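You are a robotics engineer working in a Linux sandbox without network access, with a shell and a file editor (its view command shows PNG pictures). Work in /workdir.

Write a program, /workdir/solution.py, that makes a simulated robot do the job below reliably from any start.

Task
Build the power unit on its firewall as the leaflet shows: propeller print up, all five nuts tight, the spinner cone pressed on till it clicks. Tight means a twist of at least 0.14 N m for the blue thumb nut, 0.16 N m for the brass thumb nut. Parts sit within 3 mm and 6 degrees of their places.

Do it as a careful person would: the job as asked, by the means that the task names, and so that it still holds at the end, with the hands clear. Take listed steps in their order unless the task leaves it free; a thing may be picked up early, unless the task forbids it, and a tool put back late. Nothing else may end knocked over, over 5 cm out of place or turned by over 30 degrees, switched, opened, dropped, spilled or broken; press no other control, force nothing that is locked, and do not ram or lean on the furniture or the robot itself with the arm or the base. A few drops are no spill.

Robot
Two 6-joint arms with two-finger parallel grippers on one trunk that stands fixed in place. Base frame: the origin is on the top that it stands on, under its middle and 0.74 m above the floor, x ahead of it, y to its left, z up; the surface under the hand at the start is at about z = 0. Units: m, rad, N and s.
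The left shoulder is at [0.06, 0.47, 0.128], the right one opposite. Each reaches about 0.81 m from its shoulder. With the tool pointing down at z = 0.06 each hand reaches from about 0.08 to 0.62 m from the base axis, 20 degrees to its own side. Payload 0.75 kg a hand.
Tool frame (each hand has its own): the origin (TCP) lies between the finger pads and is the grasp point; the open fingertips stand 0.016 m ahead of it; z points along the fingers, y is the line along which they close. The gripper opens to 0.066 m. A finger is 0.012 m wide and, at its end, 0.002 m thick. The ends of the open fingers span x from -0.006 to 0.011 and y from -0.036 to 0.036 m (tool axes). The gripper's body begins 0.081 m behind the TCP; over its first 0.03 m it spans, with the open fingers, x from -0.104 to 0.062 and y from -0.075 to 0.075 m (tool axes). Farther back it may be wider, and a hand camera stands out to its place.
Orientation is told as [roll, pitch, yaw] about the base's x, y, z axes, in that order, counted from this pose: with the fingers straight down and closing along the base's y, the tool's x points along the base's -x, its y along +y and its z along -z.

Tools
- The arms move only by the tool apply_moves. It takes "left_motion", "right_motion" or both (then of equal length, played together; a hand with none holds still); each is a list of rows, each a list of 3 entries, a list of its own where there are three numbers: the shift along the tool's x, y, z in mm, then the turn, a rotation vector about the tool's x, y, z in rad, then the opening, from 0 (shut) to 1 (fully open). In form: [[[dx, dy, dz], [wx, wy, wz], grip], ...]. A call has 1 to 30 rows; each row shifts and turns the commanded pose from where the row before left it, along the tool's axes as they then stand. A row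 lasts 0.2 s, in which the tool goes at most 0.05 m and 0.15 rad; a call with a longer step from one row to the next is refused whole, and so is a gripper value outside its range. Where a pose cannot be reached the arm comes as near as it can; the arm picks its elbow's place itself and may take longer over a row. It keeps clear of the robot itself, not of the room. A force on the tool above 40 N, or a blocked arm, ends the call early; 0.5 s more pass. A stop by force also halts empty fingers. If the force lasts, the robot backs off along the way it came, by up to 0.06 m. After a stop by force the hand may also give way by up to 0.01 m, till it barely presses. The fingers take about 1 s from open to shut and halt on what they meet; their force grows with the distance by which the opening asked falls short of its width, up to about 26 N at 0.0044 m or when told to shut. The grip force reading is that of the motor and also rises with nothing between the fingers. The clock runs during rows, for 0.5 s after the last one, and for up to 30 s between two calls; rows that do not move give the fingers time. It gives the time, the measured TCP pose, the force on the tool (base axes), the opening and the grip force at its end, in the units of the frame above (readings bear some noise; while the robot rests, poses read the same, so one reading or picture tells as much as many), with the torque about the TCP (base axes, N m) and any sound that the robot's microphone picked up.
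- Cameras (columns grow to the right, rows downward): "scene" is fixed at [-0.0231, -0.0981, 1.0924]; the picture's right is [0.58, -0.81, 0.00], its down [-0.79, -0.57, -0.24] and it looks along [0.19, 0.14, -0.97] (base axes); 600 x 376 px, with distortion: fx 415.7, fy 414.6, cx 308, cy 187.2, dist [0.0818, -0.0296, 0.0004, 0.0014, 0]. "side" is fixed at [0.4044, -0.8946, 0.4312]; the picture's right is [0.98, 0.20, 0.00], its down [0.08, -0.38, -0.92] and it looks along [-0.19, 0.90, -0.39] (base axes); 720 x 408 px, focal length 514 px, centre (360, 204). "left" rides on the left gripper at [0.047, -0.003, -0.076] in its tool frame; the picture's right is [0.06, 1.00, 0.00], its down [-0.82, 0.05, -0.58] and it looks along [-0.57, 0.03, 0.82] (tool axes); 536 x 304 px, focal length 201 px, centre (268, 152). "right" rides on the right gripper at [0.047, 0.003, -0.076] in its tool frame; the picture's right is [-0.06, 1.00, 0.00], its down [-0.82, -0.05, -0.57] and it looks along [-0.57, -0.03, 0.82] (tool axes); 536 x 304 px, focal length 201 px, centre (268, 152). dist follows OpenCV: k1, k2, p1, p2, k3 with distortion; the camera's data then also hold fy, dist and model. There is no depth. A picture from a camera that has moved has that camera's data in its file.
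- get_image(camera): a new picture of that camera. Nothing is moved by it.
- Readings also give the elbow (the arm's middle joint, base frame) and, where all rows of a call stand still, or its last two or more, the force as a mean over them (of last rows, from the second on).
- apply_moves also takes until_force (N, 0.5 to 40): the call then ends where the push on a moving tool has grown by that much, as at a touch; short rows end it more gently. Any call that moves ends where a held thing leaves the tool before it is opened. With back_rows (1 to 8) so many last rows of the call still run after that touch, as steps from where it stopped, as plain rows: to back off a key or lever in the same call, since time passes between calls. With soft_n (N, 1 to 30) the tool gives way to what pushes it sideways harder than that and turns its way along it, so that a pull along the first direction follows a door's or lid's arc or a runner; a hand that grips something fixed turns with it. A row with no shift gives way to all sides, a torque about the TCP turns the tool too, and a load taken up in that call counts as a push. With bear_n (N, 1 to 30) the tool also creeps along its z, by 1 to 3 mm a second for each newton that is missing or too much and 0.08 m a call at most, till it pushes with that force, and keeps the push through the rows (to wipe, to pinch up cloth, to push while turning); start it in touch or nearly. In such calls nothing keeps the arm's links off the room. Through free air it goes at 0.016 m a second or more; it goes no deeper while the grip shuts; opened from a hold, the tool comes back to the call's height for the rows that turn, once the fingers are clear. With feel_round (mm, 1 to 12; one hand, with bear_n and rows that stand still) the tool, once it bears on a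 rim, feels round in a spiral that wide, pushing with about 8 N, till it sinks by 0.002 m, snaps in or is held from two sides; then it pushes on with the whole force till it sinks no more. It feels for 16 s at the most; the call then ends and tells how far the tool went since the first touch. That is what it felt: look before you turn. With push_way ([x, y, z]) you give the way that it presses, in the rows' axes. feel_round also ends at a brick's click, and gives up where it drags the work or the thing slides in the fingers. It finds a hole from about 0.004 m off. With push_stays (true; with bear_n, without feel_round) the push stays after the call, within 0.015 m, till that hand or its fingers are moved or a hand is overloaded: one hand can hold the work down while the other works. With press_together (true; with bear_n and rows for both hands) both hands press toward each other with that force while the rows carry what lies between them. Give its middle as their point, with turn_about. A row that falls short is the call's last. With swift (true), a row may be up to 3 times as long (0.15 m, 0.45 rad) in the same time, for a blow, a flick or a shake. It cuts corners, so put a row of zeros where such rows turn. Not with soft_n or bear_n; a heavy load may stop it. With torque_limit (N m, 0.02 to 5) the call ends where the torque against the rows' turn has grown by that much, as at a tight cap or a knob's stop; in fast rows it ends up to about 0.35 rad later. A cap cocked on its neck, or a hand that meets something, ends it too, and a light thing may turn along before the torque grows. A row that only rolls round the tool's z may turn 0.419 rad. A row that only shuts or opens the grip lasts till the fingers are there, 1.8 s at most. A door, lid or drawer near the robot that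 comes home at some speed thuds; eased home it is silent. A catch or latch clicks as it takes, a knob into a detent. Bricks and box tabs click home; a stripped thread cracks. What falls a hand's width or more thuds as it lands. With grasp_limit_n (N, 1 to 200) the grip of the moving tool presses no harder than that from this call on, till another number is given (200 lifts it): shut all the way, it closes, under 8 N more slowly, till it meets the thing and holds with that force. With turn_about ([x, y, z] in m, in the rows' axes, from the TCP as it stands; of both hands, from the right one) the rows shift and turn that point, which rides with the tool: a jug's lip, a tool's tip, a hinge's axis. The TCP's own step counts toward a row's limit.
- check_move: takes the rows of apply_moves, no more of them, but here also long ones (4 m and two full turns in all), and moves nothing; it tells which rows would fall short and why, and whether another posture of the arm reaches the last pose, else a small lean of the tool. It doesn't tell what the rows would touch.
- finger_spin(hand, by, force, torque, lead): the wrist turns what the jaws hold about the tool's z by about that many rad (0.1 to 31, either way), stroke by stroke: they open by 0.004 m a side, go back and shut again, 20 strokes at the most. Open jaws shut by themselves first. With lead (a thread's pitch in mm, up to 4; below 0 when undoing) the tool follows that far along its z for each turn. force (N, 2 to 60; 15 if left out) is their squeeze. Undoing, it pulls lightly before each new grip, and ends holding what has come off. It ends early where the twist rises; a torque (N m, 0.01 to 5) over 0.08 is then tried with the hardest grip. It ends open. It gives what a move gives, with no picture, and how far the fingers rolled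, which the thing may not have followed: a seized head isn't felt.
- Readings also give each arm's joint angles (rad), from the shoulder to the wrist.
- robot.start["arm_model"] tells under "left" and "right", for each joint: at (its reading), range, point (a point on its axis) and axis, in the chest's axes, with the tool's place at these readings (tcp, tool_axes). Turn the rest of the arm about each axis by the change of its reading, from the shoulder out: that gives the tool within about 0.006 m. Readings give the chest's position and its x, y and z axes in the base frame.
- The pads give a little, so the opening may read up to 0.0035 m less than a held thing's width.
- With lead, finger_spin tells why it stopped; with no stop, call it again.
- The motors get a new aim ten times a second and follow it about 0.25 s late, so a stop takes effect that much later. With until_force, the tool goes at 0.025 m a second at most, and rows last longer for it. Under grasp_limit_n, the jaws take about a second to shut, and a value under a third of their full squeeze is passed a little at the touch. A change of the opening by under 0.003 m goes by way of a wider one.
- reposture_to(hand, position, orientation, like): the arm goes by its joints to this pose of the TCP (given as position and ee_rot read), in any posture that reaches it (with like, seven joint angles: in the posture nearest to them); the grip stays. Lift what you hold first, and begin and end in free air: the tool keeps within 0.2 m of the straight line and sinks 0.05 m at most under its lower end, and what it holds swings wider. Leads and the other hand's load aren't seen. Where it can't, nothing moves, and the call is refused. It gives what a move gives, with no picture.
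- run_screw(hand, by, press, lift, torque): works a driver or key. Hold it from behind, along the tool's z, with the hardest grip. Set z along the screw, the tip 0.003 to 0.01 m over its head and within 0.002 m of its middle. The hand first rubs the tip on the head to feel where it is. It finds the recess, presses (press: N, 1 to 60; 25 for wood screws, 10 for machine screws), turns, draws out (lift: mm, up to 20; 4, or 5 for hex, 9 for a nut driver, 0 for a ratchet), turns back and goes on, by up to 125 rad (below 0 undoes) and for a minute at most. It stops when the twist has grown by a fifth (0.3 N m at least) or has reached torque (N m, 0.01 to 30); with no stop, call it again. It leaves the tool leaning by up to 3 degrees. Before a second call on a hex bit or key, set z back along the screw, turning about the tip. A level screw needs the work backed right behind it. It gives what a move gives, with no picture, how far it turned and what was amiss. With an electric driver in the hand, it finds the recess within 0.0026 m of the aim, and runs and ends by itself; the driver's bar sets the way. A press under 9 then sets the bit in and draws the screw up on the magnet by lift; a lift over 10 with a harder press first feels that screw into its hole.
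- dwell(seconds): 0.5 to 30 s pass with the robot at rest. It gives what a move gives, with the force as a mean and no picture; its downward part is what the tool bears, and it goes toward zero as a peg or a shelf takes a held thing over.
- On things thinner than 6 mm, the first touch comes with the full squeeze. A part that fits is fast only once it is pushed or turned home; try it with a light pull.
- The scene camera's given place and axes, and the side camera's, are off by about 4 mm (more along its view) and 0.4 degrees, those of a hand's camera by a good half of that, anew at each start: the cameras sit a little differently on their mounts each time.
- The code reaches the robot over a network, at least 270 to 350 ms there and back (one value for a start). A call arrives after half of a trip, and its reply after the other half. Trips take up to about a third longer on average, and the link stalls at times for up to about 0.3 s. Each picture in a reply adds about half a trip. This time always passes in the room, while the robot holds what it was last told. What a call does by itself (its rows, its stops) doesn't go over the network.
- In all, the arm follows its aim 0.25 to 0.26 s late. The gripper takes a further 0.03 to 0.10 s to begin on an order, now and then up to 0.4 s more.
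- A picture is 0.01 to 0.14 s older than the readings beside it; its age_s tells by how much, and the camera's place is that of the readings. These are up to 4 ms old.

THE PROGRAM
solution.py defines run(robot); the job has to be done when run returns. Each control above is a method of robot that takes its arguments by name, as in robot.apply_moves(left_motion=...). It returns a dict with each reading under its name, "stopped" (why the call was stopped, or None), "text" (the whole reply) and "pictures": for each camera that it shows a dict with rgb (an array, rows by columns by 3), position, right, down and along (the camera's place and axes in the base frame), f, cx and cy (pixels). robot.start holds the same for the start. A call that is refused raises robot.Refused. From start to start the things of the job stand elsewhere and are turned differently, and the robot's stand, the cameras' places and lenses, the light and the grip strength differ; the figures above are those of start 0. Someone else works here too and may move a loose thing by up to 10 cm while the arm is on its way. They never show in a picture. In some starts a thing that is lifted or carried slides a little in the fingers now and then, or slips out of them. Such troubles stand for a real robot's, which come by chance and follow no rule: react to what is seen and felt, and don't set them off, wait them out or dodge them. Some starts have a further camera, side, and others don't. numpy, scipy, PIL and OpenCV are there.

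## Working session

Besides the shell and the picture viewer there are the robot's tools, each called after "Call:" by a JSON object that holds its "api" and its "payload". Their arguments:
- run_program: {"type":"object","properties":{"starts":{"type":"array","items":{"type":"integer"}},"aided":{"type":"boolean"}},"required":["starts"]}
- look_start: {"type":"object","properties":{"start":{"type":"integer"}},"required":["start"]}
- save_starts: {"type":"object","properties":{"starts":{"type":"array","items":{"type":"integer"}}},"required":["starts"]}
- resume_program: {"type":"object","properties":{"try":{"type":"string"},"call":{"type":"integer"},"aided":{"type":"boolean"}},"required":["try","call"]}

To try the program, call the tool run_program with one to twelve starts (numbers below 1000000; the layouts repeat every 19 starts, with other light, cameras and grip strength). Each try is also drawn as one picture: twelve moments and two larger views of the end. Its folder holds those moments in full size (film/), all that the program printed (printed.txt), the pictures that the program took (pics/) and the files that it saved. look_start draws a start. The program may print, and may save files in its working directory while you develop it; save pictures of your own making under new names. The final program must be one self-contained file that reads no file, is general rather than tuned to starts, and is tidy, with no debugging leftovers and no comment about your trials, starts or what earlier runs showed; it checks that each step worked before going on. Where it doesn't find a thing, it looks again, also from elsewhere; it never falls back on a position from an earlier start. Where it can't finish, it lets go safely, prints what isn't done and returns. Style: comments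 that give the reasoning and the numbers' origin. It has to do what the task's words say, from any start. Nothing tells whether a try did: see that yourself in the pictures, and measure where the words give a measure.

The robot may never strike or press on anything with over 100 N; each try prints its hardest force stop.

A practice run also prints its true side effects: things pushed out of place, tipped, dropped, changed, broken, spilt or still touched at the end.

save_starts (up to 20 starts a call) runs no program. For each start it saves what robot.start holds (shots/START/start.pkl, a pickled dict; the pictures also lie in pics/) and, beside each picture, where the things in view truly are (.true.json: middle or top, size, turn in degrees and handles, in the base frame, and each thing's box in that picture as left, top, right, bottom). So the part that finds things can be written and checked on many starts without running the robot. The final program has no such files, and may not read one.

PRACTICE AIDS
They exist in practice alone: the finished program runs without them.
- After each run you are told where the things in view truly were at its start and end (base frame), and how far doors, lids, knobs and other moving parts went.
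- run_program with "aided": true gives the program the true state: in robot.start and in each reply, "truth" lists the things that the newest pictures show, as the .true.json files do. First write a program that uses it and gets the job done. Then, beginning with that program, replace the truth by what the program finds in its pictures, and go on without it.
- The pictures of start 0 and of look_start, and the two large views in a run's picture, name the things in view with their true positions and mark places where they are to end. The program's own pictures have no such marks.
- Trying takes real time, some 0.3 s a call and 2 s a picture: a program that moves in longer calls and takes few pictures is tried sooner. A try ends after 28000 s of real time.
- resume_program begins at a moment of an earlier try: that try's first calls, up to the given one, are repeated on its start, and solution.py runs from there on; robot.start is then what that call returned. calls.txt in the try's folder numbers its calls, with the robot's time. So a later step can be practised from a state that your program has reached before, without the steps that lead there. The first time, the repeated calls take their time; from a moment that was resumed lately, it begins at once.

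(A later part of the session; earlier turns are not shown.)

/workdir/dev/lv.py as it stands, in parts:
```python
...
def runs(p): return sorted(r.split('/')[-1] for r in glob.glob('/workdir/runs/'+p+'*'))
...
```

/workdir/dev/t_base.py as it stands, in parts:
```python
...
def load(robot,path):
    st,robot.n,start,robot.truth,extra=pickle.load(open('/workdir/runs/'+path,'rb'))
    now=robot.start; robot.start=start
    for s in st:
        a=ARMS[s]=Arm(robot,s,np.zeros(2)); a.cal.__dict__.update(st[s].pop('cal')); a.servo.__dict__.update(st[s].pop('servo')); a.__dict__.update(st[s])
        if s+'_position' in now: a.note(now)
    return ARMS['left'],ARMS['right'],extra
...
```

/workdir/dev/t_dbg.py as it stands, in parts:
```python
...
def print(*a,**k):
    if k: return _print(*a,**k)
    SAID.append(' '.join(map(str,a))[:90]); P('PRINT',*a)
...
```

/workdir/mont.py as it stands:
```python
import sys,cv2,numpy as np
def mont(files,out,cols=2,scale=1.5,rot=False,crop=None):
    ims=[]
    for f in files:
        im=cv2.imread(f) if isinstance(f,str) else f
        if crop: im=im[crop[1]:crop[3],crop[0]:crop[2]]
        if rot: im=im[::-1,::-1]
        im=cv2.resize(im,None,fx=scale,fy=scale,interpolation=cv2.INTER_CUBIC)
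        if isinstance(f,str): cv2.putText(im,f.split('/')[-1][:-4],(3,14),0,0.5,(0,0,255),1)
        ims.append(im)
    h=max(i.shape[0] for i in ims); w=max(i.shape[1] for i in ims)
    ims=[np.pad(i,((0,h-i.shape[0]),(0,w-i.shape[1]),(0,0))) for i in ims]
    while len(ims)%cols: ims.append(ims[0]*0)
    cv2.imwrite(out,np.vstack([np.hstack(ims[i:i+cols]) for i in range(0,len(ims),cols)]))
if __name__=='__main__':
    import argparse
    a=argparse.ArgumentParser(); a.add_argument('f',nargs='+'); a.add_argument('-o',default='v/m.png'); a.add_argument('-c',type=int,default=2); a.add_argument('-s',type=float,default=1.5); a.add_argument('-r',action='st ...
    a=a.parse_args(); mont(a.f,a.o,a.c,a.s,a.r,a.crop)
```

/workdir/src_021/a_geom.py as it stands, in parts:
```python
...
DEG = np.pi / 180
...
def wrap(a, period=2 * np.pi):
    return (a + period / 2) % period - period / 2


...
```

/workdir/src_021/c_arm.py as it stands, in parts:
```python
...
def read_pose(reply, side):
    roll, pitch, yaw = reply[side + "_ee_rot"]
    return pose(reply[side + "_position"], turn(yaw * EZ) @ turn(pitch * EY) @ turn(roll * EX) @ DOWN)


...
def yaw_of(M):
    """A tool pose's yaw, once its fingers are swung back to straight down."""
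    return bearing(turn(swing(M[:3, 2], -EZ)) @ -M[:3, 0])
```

```bash
cd /workdir && awk '/STEP propeller/,/STEP washer/' runs/020_start140/out.txt | tail -24 | cut -c1-170; cat > dev/m7.py <<'E'
from lv import *
import re
for r in runs('020')+runs('018'):
    lines=open('runs/'+r+'/out.txt').read().split('\n')
    a=[i for i,l in enumerate(lines) if 'STEP propeller' in l]; b=[i for i,l in enumerate(lines) if 'STEP washer' in l]
    if not a or not b: continue
    seg=lines[a[0]:b[0]]
    g=[l for l in seg if 'gauged' in l][-1]; p=[l for l in seg if 'pressed' in l][-1]; o=[l for l in seg if 'on_pin at' in l][-1]
    n0,n1=int(g.split()[0]),int(p.split()[0])
    st,L=pickle.load(open('runs/'+r+'/log.pkl','rb')); C=[l for l in L if l[0] not in('view','fit')]
    side='left' if 'left_motion' in C[n1-1][1] else 'right'
    y=[yaw_of(read_pose(C[n-1][2],side))/DEG for n in range(n0,n1+3) if side+'_ee_rot' in C[n-1][2]]
    y0=float(re.search(r'yaw (\S+)',g).group(1))
    print(r[-8:],side[0],'gauged %.1f (d %s)'%(y0,re.search(r'dyaw (\S+)',g).group(1)),(wrap((np.array(y)-y[0])*DEG)/DEG+y0).round(1),'on_pin',re.search(r'yaw (\S+)',o).group(1))
E
timeout 300 python3 dev/m7.py
```

```text
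674 1344 52      fit gauge [0.9, 0.75] merit 110 d [0.0, -0.6, -6.2] [-4.7, 5.1, -15.5]
674 1344 52      fit gauge [0.9, 0.75] merit 110 d [0.0, 0.5, -10.2] [5.9, 4.0, -5.4]
674 1344 52      fit gauge [0.91, 0.75] merit 110 d [0.1, 0.3, -0.7] [-0.0, -0.7, -0.0]
674 1344 52      fit gauge [0.24, 0.08] merit 0 d [-5.6, -0.2, -0.0] [0.0, 0.0, -1.0]
674 1344 52   inspected at [-298.9, -175.1, 5.5] tilt 0.0 yaw 89.5 ERR [0.1, 0.9, -0.5] true tilt 0 dyaw 0.5
674 1344 52   plan direct left cost 1.7 lean 12/12 goal [0.0, 0.0, 107.0] tilt 0 q [0.9, 0.53, 1.01, 0.09, 1.45, -0.72]
678 1358 52    look left False [ 0.   0.  -0.1] [ 0.03  0.   -0.11]
678 1358 52      fit take [0.85] merit 57 d [0.4, -0.5, -0.1] [0.4, -0.2, -0.1]
679 1360 52      glide to z 13.2 off [0.2, 0.7, -1.1] F [0.9, -4.0, 2.8]
680 1362 52      glide to z 7.2 off [0.3, 0.1, -0.4] F [0.3, -2.6, 4.4]
682 1366 52   taken opening 0.0206 pinch [1.8, 0.0, 11.6]
684 1370 53      fit gauge [0.82] merit 41 d [0.0, -0.1, 0.5] [0.0, -0.0, 0.0]
684 1370 53      fit gauge [0.82] merit 41 d [0.0, -0.1, 0.5] [0.0, -0.0, -0.0]
684 1370 53   gauged at [-1.9, -2.5, 155.8] tilt 0.5 yaw 90.2 ERR [0.1, 0.5, 0.8] true tilt 0 dyaw 0.2 bias [-0.0, -0.1, -0.3]
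686 1374 53      glide to z 144.0 off [-1.0, -0.5, 0.1] F [7.9, -11.4, 2.6]
687 1375 53      glide to z 141.0 off [-0.3, -0.3, 0.5] F [7.3, -10.2, 2.8]
688 1376 53      glide to z 131.0 off [-0.2, 0.1, 0.9] F [7.3, -9.6, 2.9]
689 1378 53      glide to z 112.0 off [0.4, -0.2, 2.7] F [5.9, -6.8, 1.9]
690 1381 53      bear 2  10.7 off [0.5, -0.1, -4.4] F [5.0, -6.0, 4.6]
690 1381 53   pressed True [0.5, -0.1, 0.6]
693 1384 53      fit on_pin [0.73] merit 39 d [-0.1, 0.0, 2.6] [1.1, -0.3, -3.2]
693 1384 53   on_pin at [0.0, 0.0, 112.5] tilt 0.0 yaw 86.8 ERR [1.0, 0.0, 0.5] true tilt 0 dyaw -0.2 
693 1384 53    state propeller at [0.0, 0.0, 112.5] tilt 0.0 yaw 86.8 ERR [1.0, 0.0, 0.5] true tilt 0 dyaw -0.2
693 1384 53 STEP washer
start115 l gauged 89.7 (d -0.3) [89.7 89.8 89.9 90.  90.  89.9 90.  90. ] on_pin 90.3
start117 r gauged 89.5 (d 0.5) [89.5 89.5 89.5 89.5 89.5 89.5 89.6 89.7 89.7 89.7 89.7] on_pin 90.3
start119 r gauged 89.7 (d -0.3) [89.7 89.7 89.8 89.8 89.8 89.8 89.8 89.9 89.9 89.9 89.8] on_pin 89.9
start120 r gauged 89.6 (d 0.6) [89.6 89.6 89.6 89.6 89.7 89.7 89.7 90.6] on_pin 90.3
start121 l gauged 89.7 (d -0.3) [89.7 89.8 89.8 89.8 89.8 89.9 89.9 89.9 89.9 89.4 89.2] on_pin 90.3
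start123 r gauged 90.1 (d 0.1) [90.1 90.1 90.1 90.2 90.2 90.2 90.2] on_pin 89.9
start124 r gauged 89.5 (d -0.5) [89.5 89.5 89.6 89.7 89.7 89.6 90.1] on_pin 90.2
start128 r gauged 90.2 (d 0.2) [90.2 90.2 90.2 90.2 90.2 90.  90.1 90.1 90.1 90.2] on_pin 89.7
start129 l gauged 89.5 (d 0.5) [89.5 89.6 89.6 89.6 89.6 89.7 89.7 89.6 90.4] on_pin 89.5
start130 r gauged 90.3 (d 0.3) [90.3 90.3 90.2 90.2 90.2 90.1 90.1 90.1 90.1 90.  89.6] on_pin 89.0
start140 l gauged 90.2 (d 0.2) [90.2 90.2 90.2 90.2 90.4 90.4 90.2 90.1] on_pin 86.8
start100 r gauged 89.6 (d -0.4) [89.6 89.7 89.7 89.8 89.8 89.9 89.9 89.9 89.8] on_pin 90.7
start103 r gauged 90.3 (d 0.3) [90.3 90.3 90.2 90.1 89.9 89.9 90.1 90.7] on_pin 89.7
start106 r gauged 90.5 (d 0.5) [90.5 90.5 90.5 90.4 90.4 90.4 90.4 90.5 90.5] on_pin 89.6
start107 r gauged 90.4 (d 0.4) [90.4 90.4 90.4 90.3 90.3 90.3 90.3 90.3 90.2 90.2 90.3] on_pin 89.7
start108 l gauged 89.7 (d -0.3) [89.7 89.7 89.7 89.7 89.7 89.8 89.7 89.7 89.9 90.  90.3] on_pin 89.9
start112 r gauged 89.8 (d -0.2) [89.8 89.8 89.8 89.8 89.8 89.8 89.8 89.8 89.8] on_pin 90.3
start113 r gauged 90.3 (d 0.3) [90.3 90.3 90.2 90.2 90.3 90.3 90.5] on_pin 89.7
_start95 r gauged 90.2 (d 0.2) [90.2 90.3 90.3 90.3 90.3 90.3 90.4 90.4 90.4] on_pin 89.9
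_start97 r gauged 90.5 (d 0.5) [90.5 90.4 90.4 90.3 90.2 90.3 90.4 90.3 90.8] on_pin 89.0
_start99 r gauged 89.9 (d -0.1) [89.9 89.9 89.9 89.9 89.8 89.7 89.8 89.7 90.4] on_pin 90.1
```

```bash
cd /workdir && for s in 201 204 210; do echo == $s; cat runs/021_start$s/printed.txt; done; ls runs/021_start201/pics | head -8; awk '{print}' runs/021_start201/calls.txt | sed -n '200,300p' | awk '{printf "%s:%s%s ", $1,$2,substr($4,1,1)}'
```

```text
== 201
left arm: stopped in row 4 (left hand): the held thing left the tool; the commanded pose is now the measured one; trying again
no hand can take the blue nut where it lies; trying again
the brass nut is not where it was seen; trying again
The power unit is built.
== 204
right arm: stopped in row 9 (right hand): the held thing left the tool; the commanded pose is now the measured one; trying again
The power unit is built.
== 210
the blue nut does not go on; trying again
The power unit is built.
000_left.json
000_left.png
000_right.json
000_right.png
000_scene.json
000_scene.png
000_side.json
000_side.png
200:435.6a 201:437.0a 202:439.7a 203:443.6a 204:444.0g 205:445.9a 206:447.1a 207:448.4a 208:449.7a 209:451.0a 210:452.2a 211:453.6a 212:455.7a 213:457.1a 214:459.2a 215:459.5g 216:463.7a 217:464.0g 218:469.4a 219:469.7g 220:478.9a 221:482.3a 222:484.8a 223:485.1g 224:487.0a 225:488.5a 226:489.7a 227:491.2a 228:493.9a 229:501.3a 230:503.8a 231:504.2g 232:506.3a 233:507.6a 234:508.8a 235:510.1a 236:511.3a 237:512.6a 238:514.0a 239:516.1a 240:517.3a 241:519.1a 242:519.5g 243:522.8a 244:523.1g 245:527.9a 246:528.2g 247:530.8a 248:531.1g 249:535.9a 250:536.3g 251:540.9a 252:541.2g 253:544.2a 254:544.5g 255:547.7a 256:548.0g 257:551.0a 258:551.3g 259:554.6a 260:555.0g 261:559.0a 262:559.4g 263:564.2a 264:564.6g 265:574.0a 266:576.2a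 267:576.6g 268:578.8a 269:580.2a 270:581.5a 271:582.8a 272:584.1a 273:585.6a 274:587.2a 275:589.5a 276:592.2a 277:592.5g 278:597.3a 279:597.6g 280:601.7a 281:602.1g 282:606.1a 283:606.5g 284:609.4a 285:609.7g 286:615.5a 287:615.8g 288:619.9a 289:620.2g 290:625.1a 291:625.5g 292:632.8a 293:636.2a 294:636.6g 295:647.0a 296:647.3g 297:652.1a 298:652.5g 299:662.5a 300:664.8a 
```

```bash
cd /workdir && ls && cmp solution.py sol_021.py && echo same && wc -l solution.py src/*.py && ls runs | tail -30
```

```text
dev
mont.py
pics
runs
shots
sol_021.py
solution.py
src
src_015
src_018
src_020
src_021
start0
v
same
  2112 solution.py
   101 src/a_geom.py
    58 src/b_dims.py
   426 src/c_arm.py
   231 src/d_view.py
   162 src/e_room.py
   342 src/f_parts.py
   205 src/g_cell.py
   193 src/h_plan.py
   394 src/i_job.py
  4224 total
018_start113
018_start95
018_start97
018_start98
018_start99
019_start107
020_start115
020_start117
020_start119
020_start120
020_start121
020_start123
020_start124
020_start128
020_start129
020_start130
020_start134
020_start140
021_start200
021_start201
021_start202
021_start203
021_start204
021_start205
021_start206
021_start207
021_start208
021_start209
021_start210
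021_start211
```

```bash
cd /workdir && cat src/i_job.py
```

```text
# ------------------------------------------------------------------------------------------------
# The job.
# ------------------------------------------------------------------------------------------------
# The leaflet's steps. foot: the height down to which a part slides. For a nut also the height at
# which it is seated, its thread's pitch, and the twist (N m) that the task asks for.
Step = namedtuple("Step", "kind foot seat pitch twist", defaults=(None, None, None))
LEAFLET = [Step(SPACER, PLY_TOP), Step(MOTOR, 0.059), Step(BLUE_NUT, 0.068, 0.063, 0.0008, 0.14),
           Step(BACKPLATE, 0.103), Step(PROPELLER, 0.107), Step(WASHER, 0.118),
           Step(BRASS_NUT, 0.129, 0.121, 0.00125, 0.16), Step(CONE, 0.107)]
STROKE = 2.8     # the last joint turns about 3 rad either way


def doubt(kind, P, tool, shift, slide, pivot):
    """The covariance of a held part's pose: it is centred between the pads, known within shift along
    them, and may have slid down and pivoted about the line along which they close."""
    across = tool[:3, 1]
    lever = apply(P, kind.middle[:3, 3]) - apply(tool, PINCH)
    along_pads = np.eye(3) - np.outer(across, across)
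    ways = [np.r_[slide * along_pads[2], 0, 0, 0], pivot * np.r_[np.cross(across, lever), across],
            np.r_[0, 0, 0, (DEG + pivot) * P[:3, 2]]]
    cov = np.diag([0.2 * MM] * 3 + [0.3 * DEG] * 3) ** 2 + sum(np.outer(way, way) for way in ways)
    cov[:3, :3] += shift ** 2 * along_pads
    return cov


class Job:
    def __init__(self, robot):
        self.cell = Cell(robot)
        self.done = []

    # ---- Taking and leaving a part ----

    def check_hold(self, kind):
        # The pads give, so the opening reads about 1.5 mm less than the part's width.
        if not -0.0035 - kind.taper < self.cell.working.opening + 0.0015 - kind.width < 0.0035:
            raise Trouble(f"the fingers don't hold the {kind.name}")

    def take(self, part, carry):
        cell, arm, kind = self.cell, carry.arm, part.kind
        part.pose = carry.pick.M @ inverse(carry.hold)
        cell.travel(arm, carry.pick.high, spread(kind))
        arm.line(raised(carry.pick.M, min(0.03, arm.tool[2, 3] - carry.pick.M[2, 3])))
        view = cell.look(arm)
        fit = fit_part(kind, part.pose, np.diag([0.001, 0.001, 0.0003, DEG, DEG, DEG]) ** 2, [view], (0.002, 0, 0))
        if len(fit.shares) and fit.shares[0] < 0.2:
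            raise Trouble(f"the {kind.name} is not where it was seen")
        # No carry turns the propeller over, so the side that is up now will be up on the shaft.
        if kind is PROPELLER and not print_shows(fit.pose, view):
            raise Trouble("the propeller's print does not show on top")
        target = apply(carry.pick.M, PINCH)
        arm.glide(PINCH, target + 0.006 * EZ, step=0.008)
        arm.settle(PINCH, target, 0.001, 0.0012)
        if fingertips(kind, carry.pick.M) < TOUCH:
            arm.bear(1, 0.002)       # a thin part that lies flat is taken with the fingertips on the floor
        arm.set_grip(0)
        self.check_hold(kind)
        # The pads centre the part and set its axis along them.
        H = inverse(arm.tool) @ part.pose @ pose(kind.pinch * EZ)
        H = nudged(H, np.r_[0, -H[1, 3], 0, swing(H[:3, 2], unit(H[:3, 2] * [1, 0, 1]))])
        cell.held = part, H @ pose(-kind.pinch * EZ)
        arm.servo.add_load(kind.weight)
        cell.withdraw()
        self.check_hold(kind)

    def let_go(self):
        cell, arm = self.cell, self.cell.working
        part, H = cell.held
        part.pose, cell.held = arm.tool @ H, None
        arm.servo.add_load(-part.kind.weight)
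        arm.set_grip(spread(part.kind, leaving=True))
        cell.withdraw()

    def free_hand(self):
        """Opens the working hand's fingers a little, if they are shut, and takes it up into free air."""
        arm = self.cell.working
        if arm and arm.grip == 0:
            arm.set_grip(max(arm.opening + 0.008, 0.02))
        if arm:
            self.cell.withdraw()

    def gauge(self):
        """Measures how the part sits in the fingers. Gives its pose in the tool frame as the arm's
        readings have it, which takes in what error is left in them here."""
        cell, arm = self.cell, self.cell.working
        part, H = cell.held
        view = cell.look(arm)
        P = view.tool @ H
        fit, slid = (fit_part(part.kind, P, doubt(part.kind, P, view.tool, *spreads), [view], reaches, halo=0.7)
                     for spreads, reaches in [((0.0004, 0.001, 0.5 * DEG), (0.002, 0, 0)),
                                              ((0.001, 0.005, 8 * DEG), (0.008, 0.004, 0.002, 0, 0))])
        if slid.merit > 1.15 * fit.merit + 2:
            fit = slid
        if fit.shares.max(initial=0) > 0.3:
            P = fit.pose
        cell.held = part, inverse(view.tool) @ P
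        return inverse(arm.tool) @ P

    def put_down(self, carry):
        """Sets the held part on the free spot that the carry ends at."""
        cell, arm = self.cell, carry.arm
        cell.travel(arm, carry.put.high)
        part, H = cell.held[0], self.gauge()
        lowest = apply(carry.put.M @ H, part.kind.points)[:, 2].min()
        M = raised(carry.put.M, max(apply(carry.goal, part.kind.points)[:, 2].min() - lowest, -0.001))
        arm.line(raised(M, 0.015))
        arm.glide(PINCH, apply(M, PINCH) + 0.003 * EZ)
        arm.bear(2, 0.008)
        self.let_go()
        part.pose = raised(part.pose, floor_at(part.middle) - apply(part.pose, part.kind.points)[:, 2].min())

    # ---- Putting a part on its pin ----

    def thread(self, carry):
        """Lowers the held part over its pin till it bears on its seat. If it stands on the pin's end
        instead, it is measured anew, and then aimed a little to one side after another."""
        cell, arm = self.cell, carry.arm
        kind = cell.held[0].kind
        top = pin_top(kind)
        cell.travel(arm, carry.put.high)
        for aside in np.vstack([np.zeros((2, 3)), ring(0.0012, 0, 4)]):
            self.check_hold(kind)
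            H = self.gauge()
            goal = cell.stand @ carry.goal
            foot, xy = H[:3, 3], (goal[:3, 3] + aside)[:2]
            if tilt_of(arm.tool @ H) > 15 * DEG:
                raise Trouble(f"the {kind.name} has turned in the fingers")
            arm.line(pose([*xy, top + 0.011], goal[:3, :3]) @ inverse(H))
            # Going on downward keeps each joint on the same side of its friction.
            for above in (0.007, 0.004, 0.003, 0.003, 0.003):
                at = apply(arm.tool, foot)
                if length(at[:2] - xy) < 0.0004 and at[2] < top + 0.0055:
                    break
                arm.glide(foot, np.r_[xy, np.clip(at[2] - 0.001, top + 0.002, top + above)])
            arm.glide(foot, np.r_[xy, top - 0.006], free=False)
            if self.press_home(kind, foot, goal):
                return
            cell.withdraw()
        raise Trouble(f"the {kind.name} does not go on")

    def press_home(self, kind, foot, goal):
        """Tells whether the part, which has just been led on to its pin, has gone all the way down."""
        def left():
            return apply(arm.tool, foot)[2] - goal[2, 3]

        arm, entered = self.cell.working, pin_top(kind) - 0.003 - goal[2, 3]
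        if left() > entered:
            arm.bear(3, 0.006)
            if left() > entered:
                return False
        arm.heard = ""
        if left() > 0.012:
            arm.glide(foot, goal[:3, 3] + 0.005 * EZ, free=False)
        if kind is CONE:
            # It has play on its seat and snaps only near the middle. A harder push would tilt the hand.
            for newtons, options in [(6, {}), (8, {"feel_round": 5}), (15, {})]:
                arm.bear(newtons, left() + 0.003, **options)
                if "snap" in arm.heard or "click" in arm.heard:
                    return True
            return False
        for newtons in (2, 6):
            arm.bear(newtons, left() + 0.003)
            # Fingertips that reach below a thin part's foot may meet what it goes on first.
            if left() < 0.002 + max(0.0045 - kind.pinch, 0):
                self.check_hold(kind)
                return True
        return False

    def on_pin(self, part):
        """Looks at a part that should be on its pin. Gives its pose, turned as it is seen there, or None."""
        cov = np.diag([0.0006, 0.0006, 0.003, DEG, DEG, 3 * DEG]) ** 2
        cell = self.cell
        views = [cell.look(cell.working)]
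        for more in (2, 0):
            P = cell.stand @ part.pose
            fit = fit_part(part.kind.on_pin, P, cov, views, (0.004, 0.002, 0, 0), halo=0.7)
            if fit.shares.max(initial=0) > 0.4 and length(difference(fit.pose, P)[:2]) < 0.002:
                return part.pose @ pose(R=turn(difference(fit.pose, P)[5] * EZ))
            views += [view for _ in range(more) for view in cell.visit(part.middle, 0.2, part)]
        return None

    def plan(self, part, goal, moves):
        """The next carry for a part, and whether it ends on the pin. A steep lean is precise enough
        for a pin only as a last resort, so for its first two moves the part is rather handed on."""
        planners = [Planner(self.cell, part, slack) for slack in (0, 0.003, 0.007)]
        for planner in planners[:moves] if moves > 1 else ():
            if carry := planner.direct(goal, 40 * DEG):
                return carry, True
        for planner in planners:
            if carry := planner.direct(goal, 26 * DEG):
                return carry, True
            if carry := planner.aside(goal):
                return carry, False
            if carry := planner.direct(goal, 40 * DEG):
                return carry, True
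        raise Trouble(f"no hand can take the {part.kind.name} where it lies")

    def fit(self, part, goal):
        """Brings a part to its goal: by way of free spots if it has to be set upright or handed on."""
        cell, moves, mishaps, upset = self.cell, 0, 0, False
        while mishaps < 7 and moves < 8:
            try:
                if upset and self.recover(goal):
                    return
                upset = False
                cell.inspect(part)
                carry, final = self.plan(part, goal, moves)
                self.take(part, carry)
                if not final:
                    self.put_down(carry)
                    moves += 1
                    continue
                self.thread(carry)
                self.let_go()
                while part.kind is CONE and "pop" in carry.arm.heard and mishaps < 7:
                    mishaps += 1     # it has come off its catch, and sits loosely in its place
                    self.take(part, carry._replace(pick=carry.put._replace(M=cell.stand @ carry.put.M)))
                    self.thread(carry)
                    self.let_go()
                # It was felt going home. If it doesn't show there, it must not show nearby either.
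                part.pose = carry.goal
                seen = self.on_pin(part)
                if seen is not None or not cell.hunt(part, goal[:3, 3], surveys=0):
                    part.pose, part.fitted = carry.goal if seen is None else seen, True
                    return
                mishaps += 1
            except Trouble as trouble:
                print(f"{trouble}; trying again")
                mishaps, upset = mishaps + 1, True
        raise Hopeless(f"the {part.kind.name} could not be put on")

    def recover(self, goal):
        """Gets the working hand back up into free air, empty. Tells whether the part that it held has
        slid on to its goal by itself."""
        cell, arm = self.cell, self.cell.working
        if not cell.held:
            self.free_hand()
            return False
        part, H = cell.held
        part.pose = arm.tool @ H
        if arm.opening > 0.005:
            cell.withdraw()
            carry = Planner(cell, part).aside(goal, [(0, arm, None, inverse(H))])
            if not carry:
                raise Hopeless(f"there is no place to put the {part.kind.name} down")
            self.put_down(carry)
            return False
        cell.held, fell_from = None, part.middle
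        arm.servo.add_load(-part.kind.weight)
        cell.withdraw()
        if cell.hunt(part, fell_from, surveys=0) or length((fell_from - goal[:3, 3])[:2]) > 0.02:
            return False
        part.pose = goal
        part.pose = self.on_pin(part)
        part.fitted = part.pose is not None
        return part.fitted

    # ---- Tightening a nut ----

    def regrip(self, nut, point, angle):
        """Opens the fingers, rolls the last joint back to an angle, and shuts them with the nut at a
        point of the tool frame. The arm drifts as it rolls, so it is centred before and after."""
        cell, arm = self.cell, self.cell.working
        target = apply(cell.stand @ nut.pose, (nut.kind.pinch + 0.001) * EZ)
        arm.set_grip(nut.kind.width + NUT_PLAY)
        arm.rest_at(NUT_GRIP, target, 0.0015, 0.002)
        if not arm.roll(angle - arm.rolled, torque_limit=0.2):
            raise Trouble(f"the fingers have caught beside a {nut.kind.name}")
        arm.rest_at(point, target, 0.001, 0.0013)
        arm.set_grip(0)
        self.check_hold(nut.kind)

    def tighten(self, nut, step):
        """Turns a stiff nut on in small steps, reading the twist. Tells whether it is tight, or else
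        runs freely. The reading holds 0.02 N m of the wrist's friction and as much noise; the pads
        slip at 0.2 to 0.3 N m, so they can't strip the thread."""
        arm, most = self.cell.working, 0.0
        # Slipping pads squeeze the nut out along the tool's x. So it is held in their middle, and with
        # the tool's x along the arm, whose friction then resists; and each grip is a short one.
        for angle in (-0.3, -0.6, 0.0):
            self.regrip(nut, PINCH, angle)
            start, twist = arm.tool, 0.0
            for _ in range(12):
                arm.roll(0.06, step=0.04)
                most, twist = max(most, (twist + arm.twist) / 2), arm.twist
                if most > step.twist + 0.1 or length(difference(arm.tool, start)[:2]) > 0.003:
                    break
            if not 0.08 < most < step.twist + 0.055:
                break
        if 0.08 < most < step.twist + 0.03:
            raise Trouble(f"the fingers slip on a {nut.kind.name}")
        return most > 0.08

    def spin_down(self, nut, step):
        """Turns a nut, stroke by stroke, till it is tight; its pose follows the thread."""
        cell = self.cell
        arm, stance = Planner(cell, nut).over_nut()
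        cell.travel(arm, stance.high, spread(nut.kind, leaving=True))
        arm.line(raised(cell.stand @ stance.M, 0.015))
        cell.look(arm)
        target = apply(cell.stand @ stance.M, NUT_GRIP)
        arm.glide(NUT_GRIP, target + 0.005 * EZ)
        arm.settle(NUT_GRIP, target + 0.001 * EZ, 0.001, 0.0015)
        per_radian, gripped = step.pitch / (2 * np.pi), False
        for _ in range(30):
            if not gripped or arm.rolled > STROKE - 0.3:
                self.regrip(nut, NUT_GRIP, -STROKE)
            # A fast stroke stops 0.35 rad late, so the last 2.3 rad are made in short and slow ones.
            before, ahead = arm.rolled, (nut.pose[2, 3] - step.seat) / per_radian - 2.3
            angle, pace = (ahead, 0.41) if ahead > 0.3 else (1.0, 0.11)
            gripped = arm.roll(min(angle, STROKE - before), pace, torque_limit=0.12) and arm.twist < 0.11
            nut.pose[2, 3] = max(nut.pose[2, 3] - (arm.rolled - before) * per_radian, step.seat)
            if not gripped and self.tighten(nut, step):
                arm.set_grip(nut.kind.width + 0.006)
                cell.withdraw()
                return
        raise Trouble(f"a {nut.kind.name} does not get tight")

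    def screw(self, nut, step):
        cell = self.cell
        xy = STUDS[length(STUDS - nut.pose[:2, 3]).argmin()] if nut.kind is BLUE_NUT else np.zeros(2)
        nut.pose, stiff = pose([*xy, step.foot]), 0
        for attempt in range(8):
            try:
                if attempt:
                    self.free_hand()
                    cell.check_stand()
                self.spin_down(nut, step)
                cell.check_stand()
                # Stiffness well short of the thread's end may be a caught finger: it is tried twice more.
                stiff += 1
                if nut.pose[2, 3] < step.seat + 0.7 * step.pitch or stiff > 2:
                    return
                print(f"a {nut.kind.name} is stiff too early; trying again")
            except Trouble as trouble:
                print(f"{trouble}; trying again")
        raise Hopeless(f"a {nut.kind.name} could not be tightened")

    # ---- The whole ----

    def do(self, step):
        def leftness(point):
            return np.subtract(*(length((point - arm.shoulder)[:2]) for arm in reversed(cell.arms)))

        cell, kind = self.cell, step.kind
        parts = [part for part in cell.parts if part.kind is kind]
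        # The leaflet shows the blades across the stand, and the cone's slots go over the blades.
        yaw = np.pi / 2 if kind is PROPELLER else 0
        if kind is CONE:
            yaw = bearing(next(part for part in cell.parts if part.kind is PROPELLER).pose[:3, 0])
        goals = [pose([*xy, step.foot], turn(yaw * EZ)) for xy in (STUDS if kind.count == 4 else [(0, 0)])]
        # The part that lies farthest to the left goes on the stud that is farthest to the left.
        for goal in sorted(goals, key=lambda goal: -leftness(goal[:3, 3])):
            self.fit(max((part for part in parts if not part.fitted),
                         key=lambda part: -1 if part.pose is None else leftness(part.middle)), goal)
        for nut in sorted(parts, key=lambda nut: leftness(nut.middle)) if step.pitch else ():
            self.screw(nut, step)
        self.done.append(step)

    def build(self):
        cell = self.cell
        views = cell.calibrate()
        for _ in range(2):
            views += cell.survey()
            cell.refresh(views)
            if all(part.pose is not None for part in cell.parts):
                break
        for step in LEAFLET:
            self.do(step)

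    def leave(self):
        """Lets go of whatever is still held, low over what lies below it, and takes the hands away."""
        cell, arm = self.cell, self.cell.working
        for _ in range(3):
            try:
                if cell.held and arm.opening > 0.005:
                    for _ in range(2):
                        arm.bear(3, 0.075)
                    self.let_go()
                cell.held = None
                self.free_hand()
                return cell.park()
            except Trouble as trouble:
                print(f"{trouble}; trying again")


def run(robot):
    job = Job(robot)
    try:
        job.build()
    except (Trouble, Hopeless) as trouble:
        print(f"Stopped: {trouble}.")
    job.leave()
    left = [step.kind.name for step in LEAFLET if step not in job.done]
    print("Not done: " + ", ".join(left) + "." if left else "The power unit is built.")
```

```bash
cd /workdir && ls runs/021_start203 runs/020_start140 && cat runs/021_start203/printed.txt && ls dev && cat src/b_dims.py
```

```text
runs/020_start140:
calls.txt
film
film.png
log.pkl
out.txt
pics
printed.txt
solution.py

runs/021_start203:
calls.txt
film
film.png
pics
printed.txt
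solution.py
the spacer is not where it was seen; trying again
The power unit is built.
__pycache__
a1.py
a10.py
a11.py
a12.py
a2.py
a3.py
a4.py
a5.py
a6.py
a7.py
a8.py
a9.py
b1.py
b2.py
b3.py
b4.py
b5.py
c1.py
c2.py
c3.py
c4.py
c5.py
c6.py
c7.py
c8.py
c9.py
core.py
core_old.py
d1.py
d2.py
d3.py
d4.py
d5.py
d6.py
d7.py
d8.py
dry.py
dry3.py
dryall.sh
e1.py
e2.py
e3.py
e4.py
f1.py
f2.py
f3.py
f4.py
f5.py
f6.py
fake.py
g1.py
g2.py
g3.py
g4.py
h1.py
h2.py
h3.py
h4.py
h5.py
h6.py
h7.py
h8.py
k1.py
k2.py
k3.py
k4.py
kin.py
lv.py
m1.py
m2.py
m3.py
m4.py
m5.py
m6.py
m7.py
mk.py
sub.py
t_base.py
t_col.py
t_dbg.py
t_e1.py
t_e2.py
t_e3.py
t_e4.py
t_e5.py
t_e6.py
t_job.py
t_survey.py
trk.py
# ------------------------------------------------------------------------------------------------
# Dimensions (m) of the hand and the kit, measured in calibrated hand-camera pictures.
# ------------------------------------------------------------------------------------------------
OPEN = 0.066
TIP = np.array([0.003, 0, 0.016])            # the middle of the fingers' ends in the tool frame
PINCH = np.array([0.0025, 0, 0.012])         # where they hold a part
WRIST = np.array([0, 0, -0.2])               # where the wrist's three axes meet
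BOARD_MIDDLE, BOARD_HALF, BOARD_TOP = np.array([-0.0198, 0.00055]), np.array([0.165, 0.44]), 0.012
WORK_AREA = np.array([[-0.44, -0.63], [0.22, 0.62]])         # the table before the leaflet
GRID = 0.0501                                # the board's ruling, centred on the board
BASE_HALF, BASE_TOP = np.array([0.07, 0.08]), 0.028
PLY_HALF, PLY_TOP = 0.052, 0.034
STUDS = 0.0372 * np.array([[1, 1], [1, -1], [-1, -1], [-1, 1]])
STUD_TOP, SHAFT_TOP = 0.075, 0.137
# The board's three wooden rests (backplate, washer, propeller) and its four bare pegs.
RESTS, REST_TOP = BOARD_MIDDLE + np.array([[-0.09, -0.15], [-0.09, -0.235], [0.09, -0.26]]), 0.022
PEGS = BOARD_MIDDLE + np.array([[-0.09, y] for y in (0.12, 0.18, 0.24, 0.3)])


def finger_points(width, side):
    """Points on the outline of the finger on the tool's +y (side 1) or -y, at an opening."""
    # Along z: the two x edges, how far the inner face stands back from the tip's, the thickness.
    table = np.array([[-68, -27, 27, 7, 21], [-50, -25, 25, 5.5, 20], [-30, -18, 19, 4, 16],
                      [-15, -13, 15, 2.5, 10.5], [0, -7.5, 11, 1.2, 4.5], [16, -2, 8.5, 0, 1.5]])
    z = np.r_[-68:-20:10, -19:17:5]
    low, high, back, thick = (np.interp(z, table[:, 0], column) for column in table.T[1:])
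    return MM * np.vstack([np.c_[x, side * (width / 2 / MM + y), z]
                           for x in (low, (low + high) / 2, high) for y in (back, back + thick)])


def _body_points():
    """Points on the rest of the hand: the box in front, its stalk, the rail, the camera, the motor."""
    boxes = [(-120, -60, 26, -148, -88), (-60, -35, 14, -135, -108), (-27, 27, 76, -112, -68),
             (30, 63, 9, -100, -70), (-38, 38, 32, -225, -112)]
    points = []
    for x0, x1, y, z0, z1 in boxes:
        grid = np.stack(np.meshgrid(*[np.linspace(a, b, int((b - a) / 22) + 2)
                                      for a, b in ((x0, x1), (-y, y), (z0, z1))]), -1).reshape(-1, 3)
        points.append(grid[((grid == [x0, -y, z0]) | (grid == [x1, y, z1])).any(1)])
    points = np.vstack(points)
    return MM * points[points[:, 2] < np.interp(points[:, 0], [-120, -93], [-110, -87]) + 100 * (points[:, 0] > -90)]


BODY = _body_points()


def in_work_area(points):
    return ((points[:, :2] > WORK_AREA[0]) & (points[:, :2] < WORK_AREA[1])).all(1)


def floor_at(p):
    """The height of the bare table, board, rest or stand under the points."""
    xy = np.asarray(p)[..., :2]
    return np.select([(abs(xy) < PLY_HALF).all(-1), (abs(xy) < BASE_HALF).all(-1),
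                      (length(xy[..., None, :] - RESTS) < 0.006).any(-1),
                      (abs(xy - BOARD_MIDDLE) < BOARD_HALF).all(-1)], [PLY_TOP, BASE_TOP, REST_TOP, BOARD_TOP], 0.0)
```

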